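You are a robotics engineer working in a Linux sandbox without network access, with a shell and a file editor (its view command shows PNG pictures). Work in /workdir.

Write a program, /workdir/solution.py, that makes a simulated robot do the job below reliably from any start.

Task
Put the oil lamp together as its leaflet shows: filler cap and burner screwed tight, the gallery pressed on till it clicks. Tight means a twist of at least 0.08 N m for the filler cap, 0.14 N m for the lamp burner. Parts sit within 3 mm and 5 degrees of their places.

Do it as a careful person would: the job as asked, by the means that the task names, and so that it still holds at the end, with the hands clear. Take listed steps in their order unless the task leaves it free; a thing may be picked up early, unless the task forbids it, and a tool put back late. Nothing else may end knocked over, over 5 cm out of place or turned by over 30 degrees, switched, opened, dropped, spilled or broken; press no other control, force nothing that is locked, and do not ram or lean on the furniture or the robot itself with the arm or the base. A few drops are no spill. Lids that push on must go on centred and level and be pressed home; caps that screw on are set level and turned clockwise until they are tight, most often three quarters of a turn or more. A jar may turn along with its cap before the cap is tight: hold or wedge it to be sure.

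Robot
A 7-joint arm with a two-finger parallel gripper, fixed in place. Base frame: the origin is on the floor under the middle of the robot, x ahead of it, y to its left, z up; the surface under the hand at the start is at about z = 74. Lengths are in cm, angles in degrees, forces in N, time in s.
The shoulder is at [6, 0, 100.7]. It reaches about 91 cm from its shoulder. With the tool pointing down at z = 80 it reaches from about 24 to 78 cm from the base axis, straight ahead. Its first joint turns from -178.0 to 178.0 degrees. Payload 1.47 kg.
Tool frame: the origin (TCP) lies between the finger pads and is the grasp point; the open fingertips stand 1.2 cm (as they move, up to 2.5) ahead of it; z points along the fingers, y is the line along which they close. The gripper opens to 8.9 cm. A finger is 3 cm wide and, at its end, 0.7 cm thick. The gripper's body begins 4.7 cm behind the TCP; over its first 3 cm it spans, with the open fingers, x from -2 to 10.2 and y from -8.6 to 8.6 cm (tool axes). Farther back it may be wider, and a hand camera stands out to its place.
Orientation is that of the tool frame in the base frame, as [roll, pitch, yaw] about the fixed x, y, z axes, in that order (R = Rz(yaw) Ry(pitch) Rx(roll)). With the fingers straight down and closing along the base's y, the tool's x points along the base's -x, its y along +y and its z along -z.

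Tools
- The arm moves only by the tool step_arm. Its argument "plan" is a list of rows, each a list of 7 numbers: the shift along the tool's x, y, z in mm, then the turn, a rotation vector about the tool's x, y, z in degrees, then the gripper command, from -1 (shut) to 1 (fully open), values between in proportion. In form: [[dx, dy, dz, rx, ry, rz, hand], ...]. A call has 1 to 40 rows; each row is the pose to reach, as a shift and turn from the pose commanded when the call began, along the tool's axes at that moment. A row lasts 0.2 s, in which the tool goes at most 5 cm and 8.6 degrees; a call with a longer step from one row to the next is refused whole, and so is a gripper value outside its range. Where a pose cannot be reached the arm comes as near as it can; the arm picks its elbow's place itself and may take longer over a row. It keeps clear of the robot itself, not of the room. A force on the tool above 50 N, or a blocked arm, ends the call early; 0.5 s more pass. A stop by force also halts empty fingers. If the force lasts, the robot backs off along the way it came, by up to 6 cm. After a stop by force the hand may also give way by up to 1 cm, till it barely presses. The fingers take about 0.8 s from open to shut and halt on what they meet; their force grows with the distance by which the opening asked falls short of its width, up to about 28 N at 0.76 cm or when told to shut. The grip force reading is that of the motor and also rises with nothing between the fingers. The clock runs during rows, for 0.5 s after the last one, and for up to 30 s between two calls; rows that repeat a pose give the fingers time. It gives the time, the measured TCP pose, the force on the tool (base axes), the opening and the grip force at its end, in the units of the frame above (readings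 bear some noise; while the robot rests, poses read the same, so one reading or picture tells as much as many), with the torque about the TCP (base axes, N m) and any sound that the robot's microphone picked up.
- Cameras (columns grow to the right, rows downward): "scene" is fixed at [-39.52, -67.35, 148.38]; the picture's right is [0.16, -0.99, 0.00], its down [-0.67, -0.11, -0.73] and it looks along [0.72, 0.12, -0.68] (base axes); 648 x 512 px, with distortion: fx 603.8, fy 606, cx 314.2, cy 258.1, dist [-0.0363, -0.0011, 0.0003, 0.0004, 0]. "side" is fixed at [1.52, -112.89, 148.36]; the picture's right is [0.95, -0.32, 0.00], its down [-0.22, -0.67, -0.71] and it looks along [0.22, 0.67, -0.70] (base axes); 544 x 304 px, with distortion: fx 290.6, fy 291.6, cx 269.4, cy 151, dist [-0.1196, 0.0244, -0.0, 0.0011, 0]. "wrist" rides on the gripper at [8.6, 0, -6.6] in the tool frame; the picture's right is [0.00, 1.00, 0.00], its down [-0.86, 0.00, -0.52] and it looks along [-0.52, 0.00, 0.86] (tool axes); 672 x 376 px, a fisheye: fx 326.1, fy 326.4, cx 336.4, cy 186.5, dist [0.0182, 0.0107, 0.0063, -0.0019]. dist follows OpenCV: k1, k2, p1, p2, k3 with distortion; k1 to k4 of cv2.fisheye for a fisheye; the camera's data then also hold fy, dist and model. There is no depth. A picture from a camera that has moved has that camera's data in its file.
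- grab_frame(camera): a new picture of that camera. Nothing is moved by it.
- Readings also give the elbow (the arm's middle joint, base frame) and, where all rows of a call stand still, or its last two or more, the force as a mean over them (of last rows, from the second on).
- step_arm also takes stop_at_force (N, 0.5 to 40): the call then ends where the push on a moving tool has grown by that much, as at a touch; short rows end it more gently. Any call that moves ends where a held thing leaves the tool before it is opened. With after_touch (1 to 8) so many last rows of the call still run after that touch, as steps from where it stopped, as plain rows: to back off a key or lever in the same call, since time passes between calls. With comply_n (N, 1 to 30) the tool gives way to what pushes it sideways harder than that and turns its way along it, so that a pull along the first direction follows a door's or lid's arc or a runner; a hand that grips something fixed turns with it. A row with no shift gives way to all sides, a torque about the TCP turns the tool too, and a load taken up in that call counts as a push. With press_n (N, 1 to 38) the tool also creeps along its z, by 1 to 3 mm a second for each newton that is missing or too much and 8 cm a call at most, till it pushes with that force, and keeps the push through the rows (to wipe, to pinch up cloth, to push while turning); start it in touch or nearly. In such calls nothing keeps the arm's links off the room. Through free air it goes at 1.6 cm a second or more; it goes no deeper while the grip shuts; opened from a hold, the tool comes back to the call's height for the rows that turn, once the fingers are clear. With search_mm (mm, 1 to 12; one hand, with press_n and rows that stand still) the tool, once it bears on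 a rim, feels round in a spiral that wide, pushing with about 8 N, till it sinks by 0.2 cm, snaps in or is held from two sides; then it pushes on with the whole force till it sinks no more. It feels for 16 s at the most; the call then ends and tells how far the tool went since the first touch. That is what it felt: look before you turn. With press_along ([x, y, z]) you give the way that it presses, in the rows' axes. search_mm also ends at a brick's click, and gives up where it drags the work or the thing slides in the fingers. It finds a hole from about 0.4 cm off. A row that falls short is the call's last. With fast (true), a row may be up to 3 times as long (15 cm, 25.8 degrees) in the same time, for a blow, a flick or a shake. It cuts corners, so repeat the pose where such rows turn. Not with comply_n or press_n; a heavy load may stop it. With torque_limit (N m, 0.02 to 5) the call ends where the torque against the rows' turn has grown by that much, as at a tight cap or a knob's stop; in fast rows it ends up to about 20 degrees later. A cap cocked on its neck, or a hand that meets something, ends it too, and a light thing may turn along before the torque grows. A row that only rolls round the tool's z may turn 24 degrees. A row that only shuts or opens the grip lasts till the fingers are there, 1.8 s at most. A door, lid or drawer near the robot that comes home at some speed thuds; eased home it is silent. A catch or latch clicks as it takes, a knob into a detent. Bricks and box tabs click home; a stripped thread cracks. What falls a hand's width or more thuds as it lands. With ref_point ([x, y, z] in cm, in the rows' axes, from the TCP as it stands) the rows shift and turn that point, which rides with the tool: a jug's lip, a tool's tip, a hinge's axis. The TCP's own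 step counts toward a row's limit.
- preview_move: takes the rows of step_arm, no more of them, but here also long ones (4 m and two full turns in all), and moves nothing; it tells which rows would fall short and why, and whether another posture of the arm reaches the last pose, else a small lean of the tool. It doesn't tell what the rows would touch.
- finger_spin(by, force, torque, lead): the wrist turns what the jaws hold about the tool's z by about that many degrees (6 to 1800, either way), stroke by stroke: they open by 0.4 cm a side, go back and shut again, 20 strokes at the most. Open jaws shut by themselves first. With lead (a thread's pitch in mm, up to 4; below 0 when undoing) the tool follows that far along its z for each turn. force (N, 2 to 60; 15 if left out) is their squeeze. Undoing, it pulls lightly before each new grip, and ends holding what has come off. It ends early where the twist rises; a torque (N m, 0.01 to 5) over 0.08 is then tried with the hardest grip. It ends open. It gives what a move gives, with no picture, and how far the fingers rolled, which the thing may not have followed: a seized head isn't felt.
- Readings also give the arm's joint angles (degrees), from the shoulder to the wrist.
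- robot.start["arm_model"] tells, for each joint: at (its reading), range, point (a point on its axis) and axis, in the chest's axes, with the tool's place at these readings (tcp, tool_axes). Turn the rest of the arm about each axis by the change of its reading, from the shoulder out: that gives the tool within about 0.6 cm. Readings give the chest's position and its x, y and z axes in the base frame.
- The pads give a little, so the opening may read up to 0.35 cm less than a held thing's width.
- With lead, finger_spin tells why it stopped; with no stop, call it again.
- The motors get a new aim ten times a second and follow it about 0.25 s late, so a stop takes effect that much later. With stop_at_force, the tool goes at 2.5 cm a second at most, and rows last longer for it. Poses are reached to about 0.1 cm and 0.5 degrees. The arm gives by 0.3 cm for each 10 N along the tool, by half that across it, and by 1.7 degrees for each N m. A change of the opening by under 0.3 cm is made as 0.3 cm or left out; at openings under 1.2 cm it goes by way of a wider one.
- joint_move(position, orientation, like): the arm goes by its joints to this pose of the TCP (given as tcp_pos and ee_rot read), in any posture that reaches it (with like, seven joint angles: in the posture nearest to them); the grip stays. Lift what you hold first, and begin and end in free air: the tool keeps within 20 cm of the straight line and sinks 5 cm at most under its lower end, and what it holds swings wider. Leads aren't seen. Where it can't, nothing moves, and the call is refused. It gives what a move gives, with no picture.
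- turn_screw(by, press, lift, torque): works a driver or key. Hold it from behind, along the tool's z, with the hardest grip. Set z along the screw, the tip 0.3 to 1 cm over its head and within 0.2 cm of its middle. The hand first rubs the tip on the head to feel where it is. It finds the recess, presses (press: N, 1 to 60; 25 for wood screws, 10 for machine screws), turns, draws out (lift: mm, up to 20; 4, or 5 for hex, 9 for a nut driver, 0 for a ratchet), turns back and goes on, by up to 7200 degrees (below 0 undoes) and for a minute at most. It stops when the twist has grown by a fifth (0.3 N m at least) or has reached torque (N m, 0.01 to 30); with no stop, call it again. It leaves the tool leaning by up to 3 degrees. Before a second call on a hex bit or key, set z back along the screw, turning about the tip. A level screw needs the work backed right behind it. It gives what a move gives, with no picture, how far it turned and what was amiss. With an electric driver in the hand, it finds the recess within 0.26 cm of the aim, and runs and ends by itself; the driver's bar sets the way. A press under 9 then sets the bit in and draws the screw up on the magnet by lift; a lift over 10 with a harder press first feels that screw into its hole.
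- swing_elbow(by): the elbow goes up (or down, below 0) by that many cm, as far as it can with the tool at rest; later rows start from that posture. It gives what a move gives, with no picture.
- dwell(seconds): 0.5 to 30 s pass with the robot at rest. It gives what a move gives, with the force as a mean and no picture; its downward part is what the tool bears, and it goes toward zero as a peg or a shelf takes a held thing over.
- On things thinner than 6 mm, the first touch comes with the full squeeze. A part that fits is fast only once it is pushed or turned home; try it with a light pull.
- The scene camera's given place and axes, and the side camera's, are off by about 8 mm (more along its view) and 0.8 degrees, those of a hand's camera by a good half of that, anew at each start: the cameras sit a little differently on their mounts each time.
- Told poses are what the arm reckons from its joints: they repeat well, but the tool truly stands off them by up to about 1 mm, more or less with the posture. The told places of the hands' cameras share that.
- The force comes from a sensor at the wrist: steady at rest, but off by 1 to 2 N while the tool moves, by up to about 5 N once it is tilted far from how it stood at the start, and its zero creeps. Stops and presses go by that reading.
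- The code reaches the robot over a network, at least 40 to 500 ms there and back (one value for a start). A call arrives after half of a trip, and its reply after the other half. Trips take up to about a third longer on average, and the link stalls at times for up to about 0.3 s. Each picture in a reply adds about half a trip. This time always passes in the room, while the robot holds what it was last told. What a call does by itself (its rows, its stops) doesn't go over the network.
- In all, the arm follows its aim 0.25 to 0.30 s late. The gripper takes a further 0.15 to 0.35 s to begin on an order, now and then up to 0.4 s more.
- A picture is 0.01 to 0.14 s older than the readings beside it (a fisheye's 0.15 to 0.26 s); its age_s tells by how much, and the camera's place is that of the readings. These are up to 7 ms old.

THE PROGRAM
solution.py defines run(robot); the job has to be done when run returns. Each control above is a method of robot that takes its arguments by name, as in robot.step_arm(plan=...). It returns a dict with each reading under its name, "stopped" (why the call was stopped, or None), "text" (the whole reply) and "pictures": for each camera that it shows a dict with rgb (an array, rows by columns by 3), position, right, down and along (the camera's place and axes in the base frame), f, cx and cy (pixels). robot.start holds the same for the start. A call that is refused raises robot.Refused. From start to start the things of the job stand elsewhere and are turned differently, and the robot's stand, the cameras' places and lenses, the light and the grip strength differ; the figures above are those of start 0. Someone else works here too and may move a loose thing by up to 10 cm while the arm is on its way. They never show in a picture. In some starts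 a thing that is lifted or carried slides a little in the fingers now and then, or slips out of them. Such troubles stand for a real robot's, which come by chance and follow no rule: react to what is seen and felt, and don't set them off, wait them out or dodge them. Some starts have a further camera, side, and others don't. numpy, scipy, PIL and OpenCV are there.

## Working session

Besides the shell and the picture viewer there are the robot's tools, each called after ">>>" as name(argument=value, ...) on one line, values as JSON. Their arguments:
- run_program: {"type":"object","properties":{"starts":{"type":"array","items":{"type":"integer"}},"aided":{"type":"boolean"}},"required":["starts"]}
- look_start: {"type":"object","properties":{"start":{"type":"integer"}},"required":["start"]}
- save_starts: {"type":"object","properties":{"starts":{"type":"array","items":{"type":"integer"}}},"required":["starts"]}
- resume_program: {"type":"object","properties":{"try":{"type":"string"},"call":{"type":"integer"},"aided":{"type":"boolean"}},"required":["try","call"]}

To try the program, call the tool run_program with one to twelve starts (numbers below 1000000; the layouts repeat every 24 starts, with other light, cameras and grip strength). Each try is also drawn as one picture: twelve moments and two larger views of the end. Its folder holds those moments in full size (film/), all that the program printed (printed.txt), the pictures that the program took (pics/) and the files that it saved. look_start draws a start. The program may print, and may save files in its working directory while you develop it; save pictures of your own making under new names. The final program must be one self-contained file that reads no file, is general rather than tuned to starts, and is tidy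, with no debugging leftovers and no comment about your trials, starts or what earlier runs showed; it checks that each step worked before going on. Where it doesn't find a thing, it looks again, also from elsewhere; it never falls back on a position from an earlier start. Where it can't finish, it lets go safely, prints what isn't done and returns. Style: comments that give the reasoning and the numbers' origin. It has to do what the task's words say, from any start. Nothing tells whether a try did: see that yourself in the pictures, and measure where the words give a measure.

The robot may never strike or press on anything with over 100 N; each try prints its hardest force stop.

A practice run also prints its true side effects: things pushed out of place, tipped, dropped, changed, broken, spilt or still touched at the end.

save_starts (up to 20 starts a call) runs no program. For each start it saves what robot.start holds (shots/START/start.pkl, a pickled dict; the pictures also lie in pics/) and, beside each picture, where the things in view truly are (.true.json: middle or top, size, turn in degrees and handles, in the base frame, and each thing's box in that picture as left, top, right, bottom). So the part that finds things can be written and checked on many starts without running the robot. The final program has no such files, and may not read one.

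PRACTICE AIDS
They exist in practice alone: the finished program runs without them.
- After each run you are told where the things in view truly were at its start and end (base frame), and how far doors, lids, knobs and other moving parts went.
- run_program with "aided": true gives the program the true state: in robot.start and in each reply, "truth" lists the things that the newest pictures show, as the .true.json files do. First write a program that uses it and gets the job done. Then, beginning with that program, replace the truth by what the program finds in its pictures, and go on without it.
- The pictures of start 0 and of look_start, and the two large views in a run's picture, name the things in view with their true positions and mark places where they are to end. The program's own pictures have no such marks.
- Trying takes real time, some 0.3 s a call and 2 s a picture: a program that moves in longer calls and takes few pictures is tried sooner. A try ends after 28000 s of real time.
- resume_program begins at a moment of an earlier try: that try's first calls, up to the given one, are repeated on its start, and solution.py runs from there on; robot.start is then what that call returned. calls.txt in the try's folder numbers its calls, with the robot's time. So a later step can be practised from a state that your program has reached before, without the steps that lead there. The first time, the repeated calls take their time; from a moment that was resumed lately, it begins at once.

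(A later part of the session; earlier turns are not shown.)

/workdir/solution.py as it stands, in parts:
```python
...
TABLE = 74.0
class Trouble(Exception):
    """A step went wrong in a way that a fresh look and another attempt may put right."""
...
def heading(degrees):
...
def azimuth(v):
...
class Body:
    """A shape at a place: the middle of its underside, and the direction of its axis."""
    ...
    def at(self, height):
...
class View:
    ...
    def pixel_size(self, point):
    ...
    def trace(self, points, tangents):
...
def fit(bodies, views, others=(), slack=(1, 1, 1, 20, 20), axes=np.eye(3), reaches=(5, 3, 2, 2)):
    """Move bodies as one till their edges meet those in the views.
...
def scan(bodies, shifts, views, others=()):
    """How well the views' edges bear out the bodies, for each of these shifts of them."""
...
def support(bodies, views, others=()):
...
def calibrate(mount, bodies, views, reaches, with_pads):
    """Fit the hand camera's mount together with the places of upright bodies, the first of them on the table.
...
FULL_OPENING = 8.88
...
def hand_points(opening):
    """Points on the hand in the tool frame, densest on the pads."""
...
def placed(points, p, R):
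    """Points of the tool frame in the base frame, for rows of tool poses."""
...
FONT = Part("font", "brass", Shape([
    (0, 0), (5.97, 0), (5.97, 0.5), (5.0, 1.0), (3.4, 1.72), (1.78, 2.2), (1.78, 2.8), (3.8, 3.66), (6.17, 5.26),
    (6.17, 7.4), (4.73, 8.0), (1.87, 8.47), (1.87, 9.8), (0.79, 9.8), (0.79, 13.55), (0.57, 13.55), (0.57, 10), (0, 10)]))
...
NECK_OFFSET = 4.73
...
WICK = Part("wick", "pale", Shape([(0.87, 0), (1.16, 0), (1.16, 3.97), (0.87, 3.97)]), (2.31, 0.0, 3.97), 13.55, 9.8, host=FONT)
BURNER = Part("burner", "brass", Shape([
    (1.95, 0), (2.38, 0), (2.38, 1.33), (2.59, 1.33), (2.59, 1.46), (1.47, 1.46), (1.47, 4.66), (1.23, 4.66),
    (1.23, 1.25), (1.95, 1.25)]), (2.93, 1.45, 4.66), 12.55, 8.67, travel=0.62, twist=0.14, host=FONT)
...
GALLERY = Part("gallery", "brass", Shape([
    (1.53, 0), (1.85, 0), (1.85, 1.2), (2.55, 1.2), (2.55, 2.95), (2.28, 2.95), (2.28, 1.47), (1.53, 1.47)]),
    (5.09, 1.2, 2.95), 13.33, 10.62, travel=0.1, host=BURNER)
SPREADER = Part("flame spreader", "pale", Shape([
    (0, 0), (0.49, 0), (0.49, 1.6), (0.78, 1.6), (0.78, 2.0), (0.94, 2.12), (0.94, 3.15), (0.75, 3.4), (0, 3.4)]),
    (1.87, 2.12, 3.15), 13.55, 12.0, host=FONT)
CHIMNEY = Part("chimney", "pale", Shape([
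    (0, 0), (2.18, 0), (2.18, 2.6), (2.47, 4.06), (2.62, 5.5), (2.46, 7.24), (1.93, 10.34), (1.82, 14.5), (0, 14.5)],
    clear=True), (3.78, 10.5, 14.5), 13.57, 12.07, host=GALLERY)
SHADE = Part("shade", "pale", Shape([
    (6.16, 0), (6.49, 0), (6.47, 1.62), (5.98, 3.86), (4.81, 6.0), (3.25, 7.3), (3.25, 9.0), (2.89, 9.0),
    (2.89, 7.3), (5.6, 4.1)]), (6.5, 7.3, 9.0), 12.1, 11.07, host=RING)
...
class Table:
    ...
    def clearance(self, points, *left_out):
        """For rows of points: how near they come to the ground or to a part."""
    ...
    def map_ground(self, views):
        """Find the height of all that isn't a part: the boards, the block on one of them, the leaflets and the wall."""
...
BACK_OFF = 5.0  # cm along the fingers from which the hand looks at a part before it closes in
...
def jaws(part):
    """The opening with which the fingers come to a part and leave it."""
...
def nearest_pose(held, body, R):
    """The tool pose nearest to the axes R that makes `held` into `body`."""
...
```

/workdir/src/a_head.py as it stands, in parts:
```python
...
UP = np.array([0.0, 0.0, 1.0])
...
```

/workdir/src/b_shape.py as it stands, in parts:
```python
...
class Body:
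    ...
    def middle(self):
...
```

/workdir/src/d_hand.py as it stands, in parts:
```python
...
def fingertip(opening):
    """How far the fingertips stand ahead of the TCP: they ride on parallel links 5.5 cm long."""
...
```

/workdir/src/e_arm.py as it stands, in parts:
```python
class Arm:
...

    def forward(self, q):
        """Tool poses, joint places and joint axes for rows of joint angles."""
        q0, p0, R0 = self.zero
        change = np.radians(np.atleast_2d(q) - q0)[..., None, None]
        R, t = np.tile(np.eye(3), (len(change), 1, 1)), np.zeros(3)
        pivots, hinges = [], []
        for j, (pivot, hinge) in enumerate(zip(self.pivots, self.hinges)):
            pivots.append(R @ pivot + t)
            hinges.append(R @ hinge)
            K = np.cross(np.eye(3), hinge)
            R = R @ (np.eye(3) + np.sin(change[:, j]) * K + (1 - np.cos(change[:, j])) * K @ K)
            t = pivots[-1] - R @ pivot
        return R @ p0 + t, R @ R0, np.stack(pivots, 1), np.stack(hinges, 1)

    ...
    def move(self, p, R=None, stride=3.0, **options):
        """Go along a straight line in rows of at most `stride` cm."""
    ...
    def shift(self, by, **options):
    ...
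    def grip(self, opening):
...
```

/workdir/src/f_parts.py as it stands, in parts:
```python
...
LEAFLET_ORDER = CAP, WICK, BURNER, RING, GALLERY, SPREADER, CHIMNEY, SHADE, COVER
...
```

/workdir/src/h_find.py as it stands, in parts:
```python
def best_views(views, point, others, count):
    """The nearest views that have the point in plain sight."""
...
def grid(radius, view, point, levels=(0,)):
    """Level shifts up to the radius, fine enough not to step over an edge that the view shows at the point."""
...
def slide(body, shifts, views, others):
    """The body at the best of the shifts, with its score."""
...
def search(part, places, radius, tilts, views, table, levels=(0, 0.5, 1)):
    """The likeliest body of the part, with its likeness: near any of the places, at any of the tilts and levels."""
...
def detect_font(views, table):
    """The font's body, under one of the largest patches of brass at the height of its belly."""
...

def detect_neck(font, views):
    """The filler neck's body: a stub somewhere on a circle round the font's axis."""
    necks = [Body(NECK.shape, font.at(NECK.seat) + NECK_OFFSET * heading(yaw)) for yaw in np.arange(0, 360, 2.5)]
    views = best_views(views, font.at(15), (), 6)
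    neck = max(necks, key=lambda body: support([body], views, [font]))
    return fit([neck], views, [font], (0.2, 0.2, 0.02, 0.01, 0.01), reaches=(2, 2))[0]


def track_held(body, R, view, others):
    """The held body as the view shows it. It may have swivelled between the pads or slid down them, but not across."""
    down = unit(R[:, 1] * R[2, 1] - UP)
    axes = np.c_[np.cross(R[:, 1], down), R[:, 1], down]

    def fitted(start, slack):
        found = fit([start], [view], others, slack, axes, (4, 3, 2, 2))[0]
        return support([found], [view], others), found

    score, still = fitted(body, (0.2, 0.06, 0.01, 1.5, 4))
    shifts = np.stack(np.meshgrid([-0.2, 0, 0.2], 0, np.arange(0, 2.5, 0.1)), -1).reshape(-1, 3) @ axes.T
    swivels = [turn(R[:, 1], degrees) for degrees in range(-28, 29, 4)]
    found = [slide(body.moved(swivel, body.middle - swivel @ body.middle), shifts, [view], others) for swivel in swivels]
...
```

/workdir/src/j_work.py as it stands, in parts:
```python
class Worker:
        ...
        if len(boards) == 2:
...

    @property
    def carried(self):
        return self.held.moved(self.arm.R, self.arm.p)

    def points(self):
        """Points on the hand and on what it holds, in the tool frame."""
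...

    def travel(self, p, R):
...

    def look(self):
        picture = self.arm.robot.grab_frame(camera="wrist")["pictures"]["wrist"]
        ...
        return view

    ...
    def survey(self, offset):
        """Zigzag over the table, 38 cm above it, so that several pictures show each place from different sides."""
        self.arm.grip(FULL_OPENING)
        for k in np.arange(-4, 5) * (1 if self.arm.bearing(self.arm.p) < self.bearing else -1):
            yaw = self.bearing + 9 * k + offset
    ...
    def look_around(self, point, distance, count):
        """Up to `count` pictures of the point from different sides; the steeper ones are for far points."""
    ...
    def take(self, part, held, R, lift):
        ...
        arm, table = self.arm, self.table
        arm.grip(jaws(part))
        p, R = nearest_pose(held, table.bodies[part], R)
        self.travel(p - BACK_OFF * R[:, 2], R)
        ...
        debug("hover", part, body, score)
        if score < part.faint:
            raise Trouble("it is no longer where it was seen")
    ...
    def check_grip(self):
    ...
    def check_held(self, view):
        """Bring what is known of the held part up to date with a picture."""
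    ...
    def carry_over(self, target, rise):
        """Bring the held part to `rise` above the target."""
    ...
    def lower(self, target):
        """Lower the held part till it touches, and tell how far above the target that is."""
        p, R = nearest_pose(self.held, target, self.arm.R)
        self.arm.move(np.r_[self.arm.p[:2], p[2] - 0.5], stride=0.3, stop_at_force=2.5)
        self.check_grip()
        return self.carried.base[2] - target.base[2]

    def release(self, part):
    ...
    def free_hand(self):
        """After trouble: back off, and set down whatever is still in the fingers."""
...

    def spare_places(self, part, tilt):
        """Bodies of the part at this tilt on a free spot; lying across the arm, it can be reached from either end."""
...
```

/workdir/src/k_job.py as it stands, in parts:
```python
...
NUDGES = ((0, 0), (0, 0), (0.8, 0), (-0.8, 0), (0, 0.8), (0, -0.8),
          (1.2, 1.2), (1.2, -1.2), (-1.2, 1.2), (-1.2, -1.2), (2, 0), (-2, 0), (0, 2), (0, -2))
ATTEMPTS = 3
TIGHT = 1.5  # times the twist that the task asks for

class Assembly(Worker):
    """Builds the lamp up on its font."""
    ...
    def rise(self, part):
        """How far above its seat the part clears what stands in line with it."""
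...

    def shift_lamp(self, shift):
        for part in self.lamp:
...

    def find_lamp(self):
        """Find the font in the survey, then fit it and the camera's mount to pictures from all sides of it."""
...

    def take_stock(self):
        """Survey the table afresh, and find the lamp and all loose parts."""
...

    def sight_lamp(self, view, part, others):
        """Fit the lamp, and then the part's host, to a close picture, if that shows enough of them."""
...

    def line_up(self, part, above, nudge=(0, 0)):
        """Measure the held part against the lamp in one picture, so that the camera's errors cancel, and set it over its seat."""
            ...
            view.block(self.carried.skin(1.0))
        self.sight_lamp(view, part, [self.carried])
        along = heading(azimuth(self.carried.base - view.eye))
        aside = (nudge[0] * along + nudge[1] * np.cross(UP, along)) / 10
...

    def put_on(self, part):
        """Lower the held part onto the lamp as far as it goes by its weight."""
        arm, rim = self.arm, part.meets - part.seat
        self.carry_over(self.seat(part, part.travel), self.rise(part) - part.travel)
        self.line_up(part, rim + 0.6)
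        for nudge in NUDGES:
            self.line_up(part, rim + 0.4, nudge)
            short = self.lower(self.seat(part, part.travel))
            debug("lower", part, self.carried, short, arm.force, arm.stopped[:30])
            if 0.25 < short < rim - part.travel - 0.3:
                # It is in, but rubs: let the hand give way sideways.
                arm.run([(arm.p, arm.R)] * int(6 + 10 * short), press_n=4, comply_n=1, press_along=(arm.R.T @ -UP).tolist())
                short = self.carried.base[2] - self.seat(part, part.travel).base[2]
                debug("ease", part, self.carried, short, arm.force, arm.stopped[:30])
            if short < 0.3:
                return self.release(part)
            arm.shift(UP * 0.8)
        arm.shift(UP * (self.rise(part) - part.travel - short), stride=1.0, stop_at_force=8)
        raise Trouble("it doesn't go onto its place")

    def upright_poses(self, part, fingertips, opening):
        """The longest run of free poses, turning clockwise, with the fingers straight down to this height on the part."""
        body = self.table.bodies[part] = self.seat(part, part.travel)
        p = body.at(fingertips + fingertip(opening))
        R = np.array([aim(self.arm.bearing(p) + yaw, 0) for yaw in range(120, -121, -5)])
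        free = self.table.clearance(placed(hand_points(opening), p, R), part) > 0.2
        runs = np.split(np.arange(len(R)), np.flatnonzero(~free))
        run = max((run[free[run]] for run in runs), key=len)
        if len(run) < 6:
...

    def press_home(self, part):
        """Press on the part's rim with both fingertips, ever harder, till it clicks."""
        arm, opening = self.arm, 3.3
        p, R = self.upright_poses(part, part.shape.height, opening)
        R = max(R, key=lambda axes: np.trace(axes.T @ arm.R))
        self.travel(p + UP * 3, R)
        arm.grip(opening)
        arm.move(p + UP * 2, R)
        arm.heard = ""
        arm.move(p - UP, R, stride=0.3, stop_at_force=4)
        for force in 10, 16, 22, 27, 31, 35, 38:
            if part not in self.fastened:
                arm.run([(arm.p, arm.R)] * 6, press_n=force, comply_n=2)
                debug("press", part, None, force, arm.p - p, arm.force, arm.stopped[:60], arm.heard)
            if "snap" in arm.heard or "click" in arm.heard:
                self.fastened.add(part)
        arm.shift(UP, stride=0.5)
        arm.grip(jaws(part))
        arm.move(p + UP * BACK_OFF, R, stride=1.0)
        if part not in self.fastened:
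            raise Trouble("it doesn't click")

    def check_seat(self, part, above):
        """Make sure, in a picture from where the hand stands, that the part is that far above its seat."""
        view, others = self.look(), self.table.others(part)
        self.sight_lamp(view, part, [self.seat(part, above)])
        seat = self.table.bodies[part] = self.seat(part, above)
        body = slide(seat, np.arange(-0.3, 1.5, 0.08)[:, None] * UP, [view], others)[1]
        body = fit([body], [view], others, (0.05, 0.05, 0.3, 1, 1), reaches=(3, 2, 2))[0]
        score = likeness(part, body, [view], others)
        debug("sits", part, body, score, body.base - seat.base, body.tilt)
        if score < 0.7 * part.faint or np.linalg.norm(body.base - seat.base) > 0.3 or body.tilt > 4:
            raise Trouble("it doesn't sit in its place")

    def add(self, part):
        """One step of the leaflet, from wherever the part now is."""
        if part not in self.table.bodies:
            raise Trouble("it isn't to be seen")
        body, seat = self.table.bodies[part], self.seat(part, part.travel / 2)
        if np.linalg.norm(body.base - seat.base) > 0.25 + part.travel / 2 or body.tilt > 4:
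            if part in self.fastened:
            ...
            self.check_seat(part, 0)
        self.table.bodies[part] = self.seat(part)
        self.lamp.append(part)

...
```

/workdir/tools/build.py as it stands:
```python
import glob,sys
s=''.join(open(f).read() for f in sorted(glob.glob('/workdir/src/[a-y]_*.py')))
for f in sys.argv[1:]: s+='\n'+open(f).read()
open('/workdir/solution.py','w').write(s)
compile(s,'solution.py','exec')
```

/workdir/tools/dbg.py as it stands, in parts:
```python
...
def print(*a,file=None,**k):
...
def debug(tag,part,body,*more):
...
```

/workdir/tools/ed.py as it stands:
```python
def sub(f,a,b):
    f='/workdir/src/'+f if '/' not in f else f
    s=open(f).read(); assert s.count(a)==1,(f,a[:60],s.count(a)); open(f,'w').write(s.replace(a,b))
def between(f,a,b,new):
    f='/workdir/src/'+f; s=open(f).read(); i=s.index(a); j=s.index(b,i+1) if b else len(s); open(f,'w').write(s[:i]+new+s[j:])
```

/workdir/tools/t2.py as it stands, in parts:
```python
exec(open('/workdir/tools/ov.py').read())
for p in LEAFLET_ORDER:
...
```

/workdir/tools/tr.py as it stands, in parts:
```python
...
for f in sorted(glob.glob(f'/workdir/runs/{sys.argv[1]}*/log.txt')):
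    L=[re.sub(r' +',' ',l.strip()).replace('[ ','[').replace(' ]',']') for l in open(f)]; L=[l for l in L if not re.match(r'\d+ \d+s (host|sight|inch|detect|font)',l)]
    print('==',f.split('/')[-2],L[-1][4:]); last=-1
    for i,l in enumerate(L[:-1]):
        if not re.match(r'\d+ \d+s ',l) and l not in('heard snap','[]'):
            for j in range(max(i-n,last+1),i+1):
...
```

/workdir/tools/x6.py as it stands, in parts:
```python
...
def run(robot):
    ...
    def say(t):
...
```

```bash
cd /workdir; cat > tools/x8.py <<'E'
NAMES=['chimney gallery']
def go(a,say,p0,R0,last):
    a.opening=3.3
    a.move(p0+UP*1.0,R0)
    for op in 4.1,3.7,4.5:
        for d in (0,0),(0,.15),(.15,0),(0,-.15):
            off=R0@np.r_[d,0]
            a.grip(op); dz=fingertip(op)-fingertip(3.3)
            a.move(p0+off+UP*(0.6+dz),R0); a.move(p0+off+UP*(dz-1),R0,stride=0.3,stop_at_force=4); p=a.p; out=[]
            for f in 12,24,35:
                a.run([(a.p,a.R)]*6,press_n=f,comply_n=2); out.append(((a.p-p)@R0).round(2).tolist())
            say(f'{op} {d} {out} w{a.width}'); a.heard=''
            a.shift(UP*1.3,stride=.5)
E
python3 tools/build.py tools/x6.py tools/x8.py
```

```text
(no output)
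```

>>> resume_program(try="027_start7", call=402, aided=true)

```text
start 7: the program ran to its end; ended at 746 s after 85 calls; force stops 0; side effects: lamp gallery is still touched; picture: runs/030_start7/film.png
truly, at the start (base frame, cm): lamp font middle [32.9, -51.0, 80.8], turned 128.0 degrees; tube wick middle [49.0, -25.6, 77.0], turned -39.0 degrees; shade ring middle [67.0, -32.7, 75.9], turned -20.0 degrees; flame spreader middle [55.1, -25.9, 76.7], turned -91.0 degrees; lamp chimney middle [1.6, -76.4, 82.2], turned 71.0 degrees; lamp shade middle [29.0, -72.7, 79.5], turned 159.0 degrees; dust cover middle [11.9, -59.2, 75.9], turned -65.0 degrees; filler cap middle [50.3, -34.8, 75.9], turned 85.0 degrees; lamp burner middle [42.5, -30.4, 77.1], turned -88.0 degrees; chimney gallery middle [52.3, -45.0, 76.5], turned 101.0 degrees; burner board middle [54.4, -38.3, 75.3], turned -134.0 degrees
truly, at the end (base frame, cm): lamp font middle [32.8, -50.9, 80.8], turned 128.0 degrees; tube wick middle [32.8, -51.0, 85.8], turned -66.0 degrees; shade ring middle [32.8, -50.9, 85.1], turned -45.0 degrees; flame spreader middle [55.1, -25.9, 76.7], turned -91.0 degrees; lamp chimney middle [1.6, -76.4, 82.2], turned 71.0 degrees; lamp shade middle [29.0, -72.7, 79.5], turned 159.0 degrees; dust cover middle [11.9, -59.2, 75.9], turned -65.0 degrees; filler cap middle [29.9, -47.2, 83.1], turned 77.0 degrees; lamp burner middle [32.8, -50.9, 85.0], turned -133.0 degrees; chimney gallery middle [32.8, -50.9, 86.1], turned 80.0 degrees; burner board middle [54.4, -38.3, 75.3], turned -134.0 degrees; shade board middle [17.3, -73.9, 74.5], turned -135.0 degrees; treat puzzle leaflet middle [72.0, -57.9, 87.3], turned -135.0 degrees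; oil lamp leaflet middle [36.7, -93.2, 87.3], turned -135.0 degrees
```

```bash
cd /workdir; cut -c1-230 runs/030_start7/log.txt
```

```text
4.1 (0, 0) [[-0.01, 0.03, 0.04], [0.05, 0.1, 0.12], [0.06, 0.09, 0.19]] w4.16 [ 0.   -0.13 -0.27] 0.0 [-1.   1.  34.7] [(32.8, -50.9, 86.1, 0)]  snap 603.8
4.1 (0, 0.15) [[0.03, 0.08, 0.01], [0.04, 0.1, 0.09], [0.02, 0.08, -0.0]] w3.56 [-0.29  0.19 -0.17] 0.1 [-0.4  1.5 36. ] [(32.8, -50.9, 86.1, 0)]   617.4
4.1 (0.15, 0) [[0.01, -0.04, 0.03], [-0.01, -0.07, 0.06], [-0.01, -0.03, 0.05]] w3.8 [-0.23  0.26 -0.22] 0.4 [ 0.6 -0.8 32.4] [(32.8, -50.9, 86.1, 0)]   628.9
4.1 (0, -0.15) [[-0.04, -0.0, 0.04], [-0.01, 0.03, 0.08], [-0.02, 0.04, 0.05]] w4.03 [-0.27  0.3  -0.24] 0.5 [ 0.8 -1.5 33.5] [(32.8, -50.9, 86.1, 0)]   642.8
3.7 (0, 0) [[0.01, 0.02, 0.08], [-0.03, 0.06, -0.0], [0.01, 0.17, 0.03]] w3.56 [-0.14 -0.15 -0.18] 0.4 [-1.8  2.5 31.4] [(32.8, -50.9, 86.1, 0)]   655.2
3.7 (0, 0.15) [[-0.03, 0.01, 0.02], [-0.02, 0.1, 0.04], [-0.02, 0.05, 0.19]] w4.19 [-0.26  0.39 -0.36] 0.1 [ 1.1 -0.4 32.4] [(32.8, -50.9, 86.1, 0)]   667.2
3.7 (0.15, 0) [[-0.01, 0.1, 0.2], [-0.06, 0.06, 0.04], [0.01, 0.04, -0.01]] w3.63 [-0.32  0.39 -0.14] 0.4 [-0.4  0.3  0.8] [(32.8, -50.9, 86.1, 0)] stopped in row 6: the held thing left the tool; the commande  679.2
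3.7 (0, -0.15) [[0.0, -0.01, 0.03], [0.04, 0.03, 0.04], [0.04, -0.01, 0.08]] w3.33 [ 0.14 -0.03 -0.24] 0.5 [-1.6  2.5 35.8] [(32.8, -50.9, 86.1, 0)]   691.3
4.5 (0, 0) [[0.04, 0.05, 0.04], [0.04, 0.14, 0.02], [0.06, 0.09, 0.13]] w4.72 [-0.2   0.3  -0.37] 0.7 [-3.6  5.8 39.3] [(32.8, -50.9, 86.1, 0)]   703.6
4.5 (0, 0.15) [[0.05, 0.06, 0.12], [0.05, 0.01, 0.08], [-0.03, -0.13, 0.52]] w4.92 [-0.12  0.37 -0.73] 0.1 [ 0.   0.8 30.6] [(32.8, -50.9, 86.1, 0)]   716.9
4.5 (0.15, 0) [[-0.04, 0.03, 0.05], [-0.06, 0.11, -0.06], [-0.08, 0.11, 0.13]] w4.59 [-0.21  0.3  -0.38] 0.6 [-0.1  1.  34.2] [(32.8, -50.9, 86.1, 0)]   731.0
4.5 (0, -0.15) [[0.06, -0.09, 0.12], [0.05, -0.09, 0.13], [0.01, -0.05, 0.6]] w6.01 [-0.23  0.36 -0.79] 1.0 [ 0.6 -2.4 28.3] [(32.8, -50.9, 86.1, 0)]   743.0
```

```bash
cd /workdir; cat > /tmp/e1.py <<'E'
import sys; sys.path.insert(0,'/workdir/tools')
from ed import *
between('h_find.py','def detect_neck','def track_held','''def detect_neck(font, views):
    """The filler neck's body: a stub somewhere on a circle round the font's axis, bare or under the cap."""
    stubs = [Body(part.shape, font.at(part.seat + part.travel / 2) + NECK_OFFSET * heading(yaw))
             for part in (NECK, CAP) for yaw in np.arange(0, 360, 2.5)]
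    views = best_views(views, font.at(15), (), 6)
    stub = max(stubs, key=lambda body: support([body], views, [font]))
    stub = fit([stub], views, [font], (0.2, 0.2, 0.02 if stub.shape is NECK.shape else 0.2, 0.01, 0.01), reaches=(2, 2))[0]
    debug("neck", None, None, stub.shape is NECK.shape, support([stub], views, [font]))
    return Body(NECK.shape, np.r_[stub.base[:2], font.base[2] + NECK.seat])


''')
sub('j_work.py','''    def look(self):''','''    def set_jaws(self, opening):
        """Open or close the empty hand, after backing off from whatever the fingers might sweep."""
        arm = self.arm
        sweep = np.r_[hand_points(opening), hand_points(round((opening + arm.width) / 2, 1))]
        if abs(opening - arm.width) > 0.3 and self.table.clearance(placed(sweep, arm.p, arm.R)) < 1.2:
            arm.shift(-4 * arm.R[:, 2], stride=1.0, stop_at_force=8)
        arm.grip(opening)

    def look(self):''')
sub('j_work.py','''        self.arm.grip(FULL_OPENING)
        for k in''','''        self.set_jaws(FULL_OPENING)
        for k in''')
sub('j_work.py','''        self.arm.grip(FULL_OPENING)
        views = []''','''        self.set_jaws(FULL_OPENING)
        views = []''')
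sub('j_work.py','''        arm.grip(jaws(part))
        p, R = nearest_pose(held, table.bodies[part], R)''','''        self.set_jaws(jaws(part))
        p, R = nearest_pose(held, table.bodies[part], R)''')
sub('j_work.py','if score < part.faint:','if score < 0.6 * part.faint:')
sub('j_work.py','''        self.arm.move(np.r_[self.arm.p[:2], p[2] - 0.5], stride=0.3, stop_at_force=2.5)
        self.check_grip()
''','''        self.arm.move(np.r_[self.arm.p[:2], p[2] - 1.3], stride=0.3, stop_at_force=2.5)
        self.check_grip()
        if not self.arm.stopped:
            raise Trouble("there is nothing under it where it should come to rest")
''')
between('k_job.py','    def find_lamp','    def take_stock','''    def find_font(self):
        """Find the font in the survey, then fit it and the camera's mount to pictures from all sides of it."""
        table, font = self.table, detect_font(self.views, self.table)
        if font is None:
            raise Trouble("the font isn't to be seen")
        self.mount, (table.bodies[FONT],) = calibrate(np.zeros(6), [font], self.views, (12, 8, 5, 3), False)
        table.map_ground(self.views)
        self.look_around(font.at(9), 29, 4)
        self.mount, (font,) = calibrate(self.mount, [table.bodies[FONT]], self.views, (12, 8, 5, 3), False)
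        self.mount, (font,) = calibrate(self.mount, [font], self.views, (5, 3, 2, 2), True)
        table.bodies[FONT] = Body(FONT.shape, np.r_[font.base[:2], TABLE])
        debug("font", FONT, table.bodies[FONT], support([font], best_views(self.views, font.at(15), (), 4)), self.mount)
        if support([font], best_views(self.views, font.at(15), (), 4)) < PLAIN:
            del table.bodies[FONT]
            raise Trouble("the font isn't to be seen")

    def follow_lamp(self, views, others, radius, slack):
        """Look for the lamp within the radius of where it was, and tell how well the views show it."""
        lamp = [self.table.bodies[part] for part in self.lamp if part not in (NECK, CAP)]

        def fitted(shift):
            found = fit([body.moved(np.eye(3), shift) for body in lamp], views, others, (slack, slack, *LEVEL))
            return support(found, views, others), found[0].base - lamp[0].base

        shifts = grid(radius, views[0], lamp[0].middle)
        still, moved = fitted(np.zeros(3)), fitted(shifts[scan(lamp, shifts, views, others).argmax()])
        score, shift = moved if moved[0] > 1.3 * still[0] else still
        debug("sight", FONT, lamp[0].moved(np.eye(3), shift), score, shift)
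        for part in self.lamp if score > PLAIN else ():
            self.table.bodies[part] = self.table.bodies[part].moved(np.eye(3), shift)
        return score

    def find_lamp(self):
        table = self.table
        if FONT not in table.bodies:
            self.find_font()
        else:
            # It may have been moved by 10 cm.
            views = sorted(self.views, key=lambda view: view.pixel_size(table.bodies[FONT].at(15)))[:5]
            if not views or self.follow_lamp(views, (), 11, 0.5) < PLAIN:
                raise Trouble("the lamp isn't to be seen")
            self.follow_lamp(self.look_around(table.bodies[FONT].at(12), 29, 3) or views, (), 0.5, 0.3)
        if CAP not in self.lamp:
            table.bodies[NECK] = detect_neck(table.bodies[FONT], self.views)
            debug("font", FONT, table.bodies[FONT], azimuth(table.bodies[NECK].base - table.bodies[FONT].base))

''')
between('k_job.py','    def shift_lamp','    def find_font','')
sub('k_job.py','''ATTEMPTS = 3
''','''ATTEMPTS = 4
PLAIN = 0.14  # the support from which the lamp counts as seen; in the open it gets about 0.35
LEVEL = 0.001, 0.01, 0.01  # the slack of something that is known to stand upright at its height
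''')
between('k_job.py','    def sight_lamp','    def line_up','''    def sight_host(self, view, part, others):
        """Fit the lamp, and then the part's host, to a close picture, if that shows enough of them."""
        table = self.table
        score = self.follow_lamp([view], others, 0.8, 0.08)
        if score > PLAIN:
            host, others = table.bodies[part.host], table.others(part, part.host) + others
            slack = 0.1 if part is CAP else 0.03  # the font may have turned a little
            table.bodies[part.host] = fit([host], [view], others, (slack, slack, *LEVEL), reaches=(3, 2, 2))[0]
            debug("host", part.host, table.bodies[part.host], support([table.bodies[part.host]], [view], others), table.bodies[part.host].base - host.base)
        return score

''')
sub('k_job.py','''        self.sight_lamp(view, part, [self.carried])
''','''        # The chimney and the shade hide most of the lamp; with the others it has to be in plain view.
        if self.sight_host(view, part, [self.carried]) < PLAIN / 2 and part not in (CHIMNEY, SHADE):
            raise Trouble("the lamp is no longer where it was seen")
''')
between('k_job.py','    def put_on','    def upright_poses','''    def put_on(self, part):
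        """Lower the held part onto the lamp as far as it goes by its weight."""
        arm, rim = self.arm, part.meets - part.seat
        self.carry_over(self.seat(part, part.travel), self.rise(part) - part.travel)
        self.line_up(part, rim + 0.6)
        for nudge in NUDGES:
            self.line_up(part, rim + 0.4, nudge)
            short = self.lower(self.seat(part, part.travel))
            debug("lower", part, self.carried, short, arm.force, arm.stopped[:30])
            on_rim, down = short > rim - part.travel - 0.3, (arm.R.T @ -UP).tolist()
            if on_rim and part in CLOSE_FITS and arm.R[2, 2] < -0.8:
                # Feeling round for the hole takes 8 N, which only a part that hangs straight from the fingers bears.
                arm.run([(arm.p, arm.R)] * 3, press_n=3, search_mm=3, press_along=down)
            elif not on_rim and short > 0.25:
                # It is in, but rubs: let the hand give way sideways.
                arm.run([(arm.p, arm.R)] * int(6 + 10 * short), press_n=4, comply_n=1, press_along=down)
            self.check_grip()
            if short > 0.25:
                # Under the push it may have slid up in the fingers.
                self.check_held(self.look())
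                short = self.carried.base[2] - self.seat(part, part.travel).base[2]
                debug("ease", part, self.carried, short, arm.force, arm.stopped[:60])
            if short < 0.3:
                return self.release(part)
            arm.shift(UP * (rim - part.travel + 0.6 - short), stride=0.4, comply_n=1)
        raise Trouble("it doesn't go onto its place")

''')
sub('k_job.py','''ATTEMPTS = 4
''','''CLOSE_FITS = WICK, BURNER, GALLERY, SPREADER  # under a mm of play
ATTEMPTS = 4
''')
between('k_job.py','    def press_home','    def add(','''    def press_home(self, part):
        """Press on the part's rim with both fingertips, ever harder, till it clicks."""
        # At this opening the rim runs under the middle of the fingertips; they skid inward at 3.3 and outward at 4.5.
        arm, opening = self.arm, 3.95
        p, R = self.upright_poses(part, part.shape.height, opening)
        R = max(R, key=lambda axes: np.trace(axes.T @ arm.R))
        self.travel(p + UP * 3, R)
        arm.heard = ""
        for _ in range(3):
            arm.grip(opening)
            arm.move(p + UP, R)
            arm.move(p - UP, R, stride=0.3, stop_at_force=4)
            touch = arm.p
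            for force in 10, 16, 22, 27, 31, 35, 38:
                arm.run([(arm.p, arm.R)] * 6, press_n=force, comply_n=2)
                debug("press", part, None, force, arm.p - p, arm.width, arm.force, arm.stopped[:60], arm.heard)
                if arm.clicked or np.linalg.norm(arm.p - touch) > 0.45:
                    break
            arm.shift(UP * 1.5, stride=0.5)
            arm.grip(jaws(part))
            if arm.clicked:
                self.fastened.add(part)
                break
        arm.move(p + UP * BACK_OFF, R, stride=1.0)
        if part not in self.fastened:
            raise Trouble("it doesn't click")

    def check_seat(self, part, above):
        """Make sure, in a picture from where the hand stands, that the part is that far above its seat."""
        view, others = self.look(), self.table.others(part)
        self.sight_host(view, part, [self.seat(part, above)])
        seat = self.table.bodies[part] = self.seat(part, above)
        body = slide(seat, np.arange(-0.3, 1.5, 0.08)[:, None] * UP, [view], others)[1]
        body = fit([body], [view], others, (0.05, 0.05, 0.3, 1, 1), reaches=(3, 2, 2))[0]
        score = support([body], [view], others)
        debug("sits", part, body, score, body.base - seat.base, body.tilt, support([seat], [view], others))
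        # One picture gives the height to a few mm; the touch in lowering has given it more closely.
        if score < 0.6 * part.faint or np.linalg.norm(body.base - seat.base) > 0.45 or body.tilt > 4:
            raise Trouble("it doesn't sit in its place")

''')
sub('e_arm.py','''    def forward(self, q):''','''    @property
    def clicked(self):
        return "snap" in self.heard or "click" in self.heard

    def forward(self, q):''')
E
python3 /tmp/e1.py; python3 tools/build.py tools/dbg.py; python3 -m pyflakes solution.py 2>/dev/null | head; grep -h sits runs/027*/log.txt | awk '{print $4}' | sort | uniq -c; grep -h " sight " runs/027*/log.txt | sed -E 's/.*tilt [0-9]+\/[0-9]+ ([0-9.-]+) .*/\1/' | sort -n | awk '{a[NR]=$1} END{for(i=1;i<=NR;i+=int(NR/25)) printf "%s ",a[i]; print ""}'
```

```text
     10 burner
     11 cap
      5 chimney
      5 cover
     10 gallery
      5 ring
      5 shade
      5 spreader
      5 wick
0.03 0.13 0.23 0.24 0.26 0.27 0.28 0.31 0.31 0.31 0.32 0.32 0.32 0.32 0.33 0.33 0.34 0.34 0.34 0.34 0.35 0.35 0.35 0.36 0.36 0.37 0.38 
```

```bash
cd /workdir; python3 - <<'E'
import glob,re,collections
A=collections.defaultdict(list)
for f in sorted(glob.glob('runs/027*/log.txt')):
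    p=None
    for l in open(f):
        w=l.split()
        if len(w)>3 and w[2]=='held': p=w[3]
        m=re.search(r' sight .*tilt \S+ (\S+) ',l)
        if m: A[p].append(float(m.group(1)))
for k,v in A.items(): print(k,*sorted(v)[:10],'...',max(v))
E
grep -h "sits" runs/027*/log.txt | sed -E 's/ +/ /g' | cut -d' ' -f4- | sort | awk '{print $1,$(NF-4),$(NF-3),$(NF-2),$(NF-1),$NF}' | head -70 | column -c 200
```

```text
cap 0.29 0.31 0.31 0.31 0.32 0.32 0.33 0.33 0.33 0.35 ... 0.4
wick 0.23 0.23 0.24 0.24 0.26 0.27 0.3 0.31 0.31 0.31 ... 0.35
burner 0.31 0.31 0.32 0.32 0.32 0.33 0.34 0.34 0.34 0.35 ... 0.4
ring 0.29 0.31 0.31 0.31 0.32 0.32 0.32 0.32 0.33 0.33 ... 0.35
gallery 0.28 0.29 0.32 0.32 0.32 0.32 0.32 0.32 0.33 0.33 ... 0.36
spreader 0.31 0.31 0.32 0.32 0.32 0.32 0.32 0.32 0.32 0.33 ... 0.35
chimney 0.25 0.26 0.26 0.27 0.27 0.28 0.3 0.3 0.31 0.32 ... 0.35
shade 0.12 0.12 0.13 0.13 0.13 0.14 0.16 0.16 0.16 0.16 ... 0.26
cover 0.03 0.04 0.06 0.23 0.24 0.24 0.24 0.25 0.25 0.26 ... 0.28bash: column: command not found
```

```bash
cd /workdir; cat > /tmp/e2.py <<'E'
import sys; sys.path.insert(0,'/workdir/tools')
from ed import *
sub('k_job.py','''        # The chimney and the shade hide most of the lamp; with the others it has to be in plain view.
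        if self.sight_host(view, part, [self.carried]) < PLAIN / 2 and part not in (CHIMNEY, SHADE):
''','''        # The held part hides some of the lamp, the shade most of it.
        if self.sight_host(view, part, [self.carried]) < 0.4 * PLAIN:
''')
between('k_job.py','        self.table.bodies[part] = self.seat(part)\n        self.lamp.append',None,'''        if part is LEAFLET_ORDER[-1]:
            # It has to hold with the hand well clear.
            self.look_around(self.seat(part).base - UP * 4, 30, 1)
            self.check_seat(part, 0)
        self.table.bodies[part] = self.seat(part)
        self.lamp.append(part)

    def build(self):
        """Do the steps in order, each with a few attempts; returns the parts that are left undone."""
        for k, part in enumerate(LEAFLET_ORDER):
            for attempt in range(ATTEMPTS):
                try:
                    if attempt:
                        self.free_hand()
                    if attempt or not k:
                        self.take_stock()
                    self.add(part)
                    break
                except (Trouble, self.arm.robot.Refused) as trouble:
                    print(f"{part.name}: {trouble}")
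            else:
                self.let_go()
                return LEAFLET_ORDER[k:]
        return ()


def run(robot):
    undone = Assembly(robot).build()
    print("Not done: " + ", ".join(part.name for part in undone) if undone else "The lamp is together.")
''')
sub('j_work.py','''    def spare_places''','''    def let_go(self):
        """End with empty fingers: what can't be taken to a free spot is set down on whatever is under it."""
        try:
            self.free_hand()
        except (Trouble, self.arm.robot.Refused):
            if self.part:
                self.arm.shift(UP * (TABLE - self.carried.middle[2]), stride=0.8, stop_at_force=3)
                self.release(self.part)

    def spare_places''')
sub('/workdir/tools/tr.py',"l not in('heard snap','[]')","l not in('heard snap','[]','The lamp is together.')")
sub('/workdir/tools/tr.py',"(host|sight|inch|detect|font)","(host|sight|inch|detect|font|neck)")
E
python3 /tmp/e2.py; python3 tools/build.py tools/dbg.py
```

```text
(no output)
```

>>> run_program(starts=[50,53,54,57,59,66], aided=true)

```text
start 50: the program ran to its end; ended at 1094 s after 547 calls; force stops 0; side effects: none; picture: runs/031_start50/film.png
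truly, at the start (base frame, cm): lamp font middle [71.1, -4.7, 80.8], turned -84.0 degrees; tube wick middle [54.4, 28.9, 77.0], turned 65.0 degrees; shade ring middle [65.9, 33.2, 75.9], turned 16.0 degrees; flame spreader middle [72.7, 13.3, 76.7], turned 23.0 degrees; lamp chimney middle [53.0, -38.7, 82.2], turned -109.0 degrees; lamp shade middle [55.7, -22.5, 79.5], turned 102.0 degrees; dust cover middle [63.8, -38.0, 76.4], turned -69.0 degrees; filler cap middle [64.6, 21.2, 75.9], turned -168.0 degrees; lamp burner middle [50.5, 16.5, 77.1], turned 128.0 degrees; chimney gallery middle [77.3, 19.5, 76.5], turned 83.0 degrees
truly, at the end (base frame, cm): lamp font middle [71.1, -4.8, 80.8], turned -85.0 degrees; tube wick middle [71.1, -4.8, 85.8], turned 27.0 degrees; shade ring middle [71.2, -4.7, 85.1], turned -17.0 degrees; flame spreader middle [71.1, -4.8, 87.7], turned -5.0 degrees; lamp chimney middle [71.2, -4.7, 93.3], turned -73.0 degrees; lamp shade middle [71.3, -4.7, 89.5], turned 135.0 degrees; dust cover middle [71.3, -4.7, 101.2], turned -43.0 degrees; filler cap middle [71.6, -9.5, 83.0], turned 78.0 degrees; lamp burner middle [71.1, -4.8, 85.0], turned 38.0 degrees; chimney gallery middle [71.1, -4.8, 86.1], turned 100.0 degrees; burner board middle [64.4, 19.8, 75.3], turned -87.0 degrees

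start 53: the program ran to its end; ended at 1082 s after 586 calls; force stops 0; side effects: none; picture: runs/031_start53/film.png
truly, at the start (base frame, cm): lamp font middle [68.4, -5.4, 80.8], turned -62.0 degrees; tube wick middle [54.3, 29.2, 77.0], turned 96.0 degrees; shade ring middle [70.8, 25.0, 75.9], turned -90.0 degrees; flame spreader middle [60.9, 20.8, 76.7], turned 91.0 degrees; lamp chimney middle [55.3, -29.6, 82.2], turned -163.0 degrees; lamp shade middle [51.0, -44.3, 79.1], turned 135.0 degrees; dust cover middle [67.9, -39.1, 76.4], turned -40.0 degrees; filler cap middle [76.5, 12.6, 75.9], turned 137.0 degrees; lamp burner middle [52.1, 14.4, 77.1], turned -63.0 degrees; chimney gallery middle [66.8, 13.8, 76.5], turned -13.0 degrees; burner board middle [66.3, 19.5, 75.3], turned -90.0 degrees
truly, at the end (base frame, cm): lamp font middle [68.4, -5.4, 80.8], turned -62.0 degrees; tube wick middle [68.4, -5.4, 85.8], turned 45.0 degrees; shade ring middle [68.5, -5.3, 85.1], turned -119.0 degrees; flame spreader middle [68.4, -5.4, 87.7], turned 72.0 degrees; lamp chimney middle [68.5, -5.3, 93.3], turned -154.0 degrees; lamp shade middle [68.4, -5.3, 89.6], turned 171.0 degrees; dust cover middle [68.5, -5.3, 101.2], turned -3.0 degrees; filler cap middle [70.7, -9.5, 83.1], turned 40.0 degrees; lamp burner middle [68.4, -5.4, 85.0], turned -20.0 degrees; chimney gallery middle [68.4, -5.4, 86.1], turned -33.0 degrees; shade board middle [63.8, -29.6, 74.5], turned -91.0 degrees; oil lamp leaflet middle [89.2, -31.5, 87.3], turned -89.0 degrees

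start 54: the program ran to its end; ended at 836 s after 490 calls; force stops 0; side effects: none; picture: runs/031_start54/film.png
truly, at the start (base frame, cm): lamp font middle [65.7, -19.0, 80.8], turned 75.0 degrees; tube wick middle [66.6, 3.3, 77.0], turned -95.0 degrees; shade ring middle [70.1, 19.1, 75.8], turned 128.0 degrees; flame spreader middle [72.6, -2.3, 76.7], turned -7.0 degrees; lamp chimney middle [54.1, -58.1, 82.2], turned -23.0 degrees; lamp shade middle [70.1, -52.2, 79.5], turned 24.0 degrees; dust cover middle [53.8, -49.6, 76.4], turned -111.0 degrees; filler cap middle [70.7, 4.5, 75.9], turned -177.0 degrees; lamp burner middle [53.1, 18.0, 77.1], turned 70.0 degrees; chimney gallery middle [53.5, 0.8, 76.5], turned -126.0 degrees
truly, at the end (base frame, cm): lamp font middle [65.7, -19.0, 80.8], turned 75.0 degrees; tube wick middle [65.7, -19.0, 85.8], turned -122.0 degrees; shade ring middle [65.6, -19.0, 85.1], turned 83.0 degrees; flame spreader middle [65.6, -19.0, 87.7], turned -15.0 degrees; lamp chimney middle [42.5, -22.6, 81.2], turned 59.0 degrees; lamp shade middle [70.1, -52.2, 79.5], turned 24.0 degrees; dust cover middle [53.8, -49.6, 76.4], turned -111.0 degrees; filler cap middle [66.8, -14.4, 83.1], turned -115.0 degrees; lamp burner middle [65.7, -19.0, 85.0], turned -35.0 degrees; chimney gallery middle [65.7, -19.0, 86.1], turned -138.0 degrees; shade board middle [64.1, -49.8, 74.5], turned -91.0 degrees; burner board middle [65.2, 4.3, 75.3], turned -90.0 degrees

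start 57: the program ran to its end; ended at 684 s after 403 calls; force stops 0; side effects: none; picture: runs/031_start57/film.png
truly, at the start (base frame, cm): lamp font middle [69.1, -15.1, 80.8], turned 6.0 degrees; tube wick middle [57.8, 9.1, 77.0], turned 145.0 degrees; shade ring middle [67.7, 23.5, 75.9], turned -16.0 degrees; flame spreader middle [56.1, 23.4, 75.8], turned 6.0 degrees; lamp chimney middle [59.6, -53.0, 82.2], turned -119.0 degrees; lamp shade middle [70.5, -34.0, 79.5], turned -173.0 degrees; dust cover middle [51.6, -39.9, 76.4], turned 99.0 degrees; filler cap middle [76.7, 6.8, 75.9], turned 117.0 degrees; lamp burner middle [56.5, 0.2, 77.3], turned -171.0 degrees; chimney gallery middle [53.3, 17.3, 76.5], turned -39.0 degrees; shade board middle [64.5, -41.5, 74.5], turned -87.0 degrees
truly, at the end (base frame, cm): lamp font middle [69.1, -15.1, 80.8], turned 6.0 degrees; tube wick middle [69.1, -15.1, 85.8], turned 119.0 degrees; shade ring middle [69.1, -15.1, 85.1], turned -60.0 degrees; flame spreader middle [69.1, -15.1, 87.7], turned 120.0 degrees; lamp chimney middle [69.0, -15.1, 93.3], turned -90.0 degrees; lamp shade middle [69.1, -15.1, 89.6], turned -164.0 degrees; dust cover middle [69.1, -15.0, 101.2], turned 126.0 degrees; filler cap middle [73.8, -14.6, 83.1], turned 81.0 degrees; lamp burner middle [69.1, -15.1, 85.0], turned 175.0 degrees; chimney gallery middle [69.1, -15.1, 86.1], turned -92.0 degrees; burner board middle [64.7, 9.4, 75.3], turned -93.0 degrees

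start 59: the program ran to its end; ended at 770 s after 469 calls; force stops 0; side effects: none; picture: runs/031_start59/film.png
truly, at the start (base frame, cm): lamp font middle [70.6, -3.9, 80.8], turned 60.0 degrees; tube wick middle [57.0, 33.9, 77.0], turned 49.0 degrees; shade ring middle [69.4, 33.4, 75.9], turned -17.0 degrees; flame spreader middle [58.7, 13.2, 76.7], turned 123.0 degrees; lamp chimney middle [72.3, -34.4, 82.2], turned -60.0 degrees; lamp shade middle [69.2, -21.6, 79.5], turned 166.0 degrees; dust cover middle [51.6, -28.4, 75.9], turned -60.0 degrees; filler cap middle [64.8, 18.9, 75.9], turned 174.0 degrees; lamp burner middle [50.5, 13.1, 77.1], turned -142.0 degrees; chimney gallery middle [65.0, 11.5, 76.5], turned -90.0 degrees; burner board middle [64.5, 20.0, 75.3], turned -90.0 degrees; shade board middle [65.9, -30.0, 74.5], turned -86.0 degrees
truly, at the end (base frame, cm): lamp font middle [70.6, -3.9, 80.8], turned 60.0 degrees; shade ring middle [70.6, -3.8, 85.1], turned -25.0 degrees; flame spreader middle [70.6, -3.8, 87.7], turned 112.0 degrees; lamp chimney middle [70.5, -3.9, 93.3], turned -35.0 degrees; lamp shade middle [70.6, -3.8, 89.6], turned 171.0 degrees; dust cover middle [70.5, -3.9, 101.2], turned 90.0 degrees; lamp burner middle [70.6, -3.9, 85.0], turned -65.0 degrees; chimney gallery middle [70.6, -3.9, 86.1], turned -91.0 degrees; burner board middle [64.5, 20.0, 75.3], turned -90.0 degrees

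start 66: the program ran to its end; ended at 538 s after 348 calls; force stops 0; side effects: none; picture: runs/031_start66/film.png
truly, at the start (base frame, cm): lamp font middle [43.9, -59.5, 80.8], turned 136.0 degrees; tube wick middle [58.0, -22.6, 77.0], turned 114.0 degrees; shade ring middle [68.5, -32.7, 75.9], turned 110.0 degrees; flame spreader middle [60.1, -48.1, 76.7], turned -6.0 degrees; lamp chimney middle [5.9, -67.3, 82.2], turned -159.0 degrees; lamp shade middle [18.1, -79.0, 79.5], turned -26.0 degrees; dust cover middle [11.7, -61.6, 76.4], turned 40.0 degrees; filler cap middle [52.4, -15.7, 74.9], turned -120.0 degrees; lamp burner middle [40.7, -30.4, 77.1], turned 79.0 degrees; chimney gallery middle [50.6, -41.3, 76.5], turned -135.0 degrees; burner board middle [56.2, -35.0, 75.3], turned -135.0 degrees
truly, at the end (base frame, cm): lamp font middle [43.9, -59.5, 80.8], turned 136.0 degrees; tube wick middle [43.9, -59.5, 85.8], turned 82.0 degrees; shade ring middle [68.5, -32.7, 75.9], turned 110.0 degrees; flame spreader middle [60.1, -48.1, 76.7], turned -6.0 degrees; lamp chimney middle [5.9, -67.3, 82.2], turned -159.0 degrees; lamp shade middle [18.1, -79.0, 79.5], turned -26.0 degrees; dust cover middle [11.7, -61.6, 76.4], turned 40.0 degrees; filler cap middle [40.6, -56.2, 83.1], turned -51.0 degrees; lamp burner middle [43.9, -59.5, 85.6], turned -40.0 degrees; chimney gallery middle [50.6, -41.3, 76.5], turned -135.0 degrees; burner board middle [56.2, -35.0, 75.3], turned -135.0 degrees; treat puzzle leaflet middle [75.6, -54.3, 87.3], turned -135.0 degrees
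```

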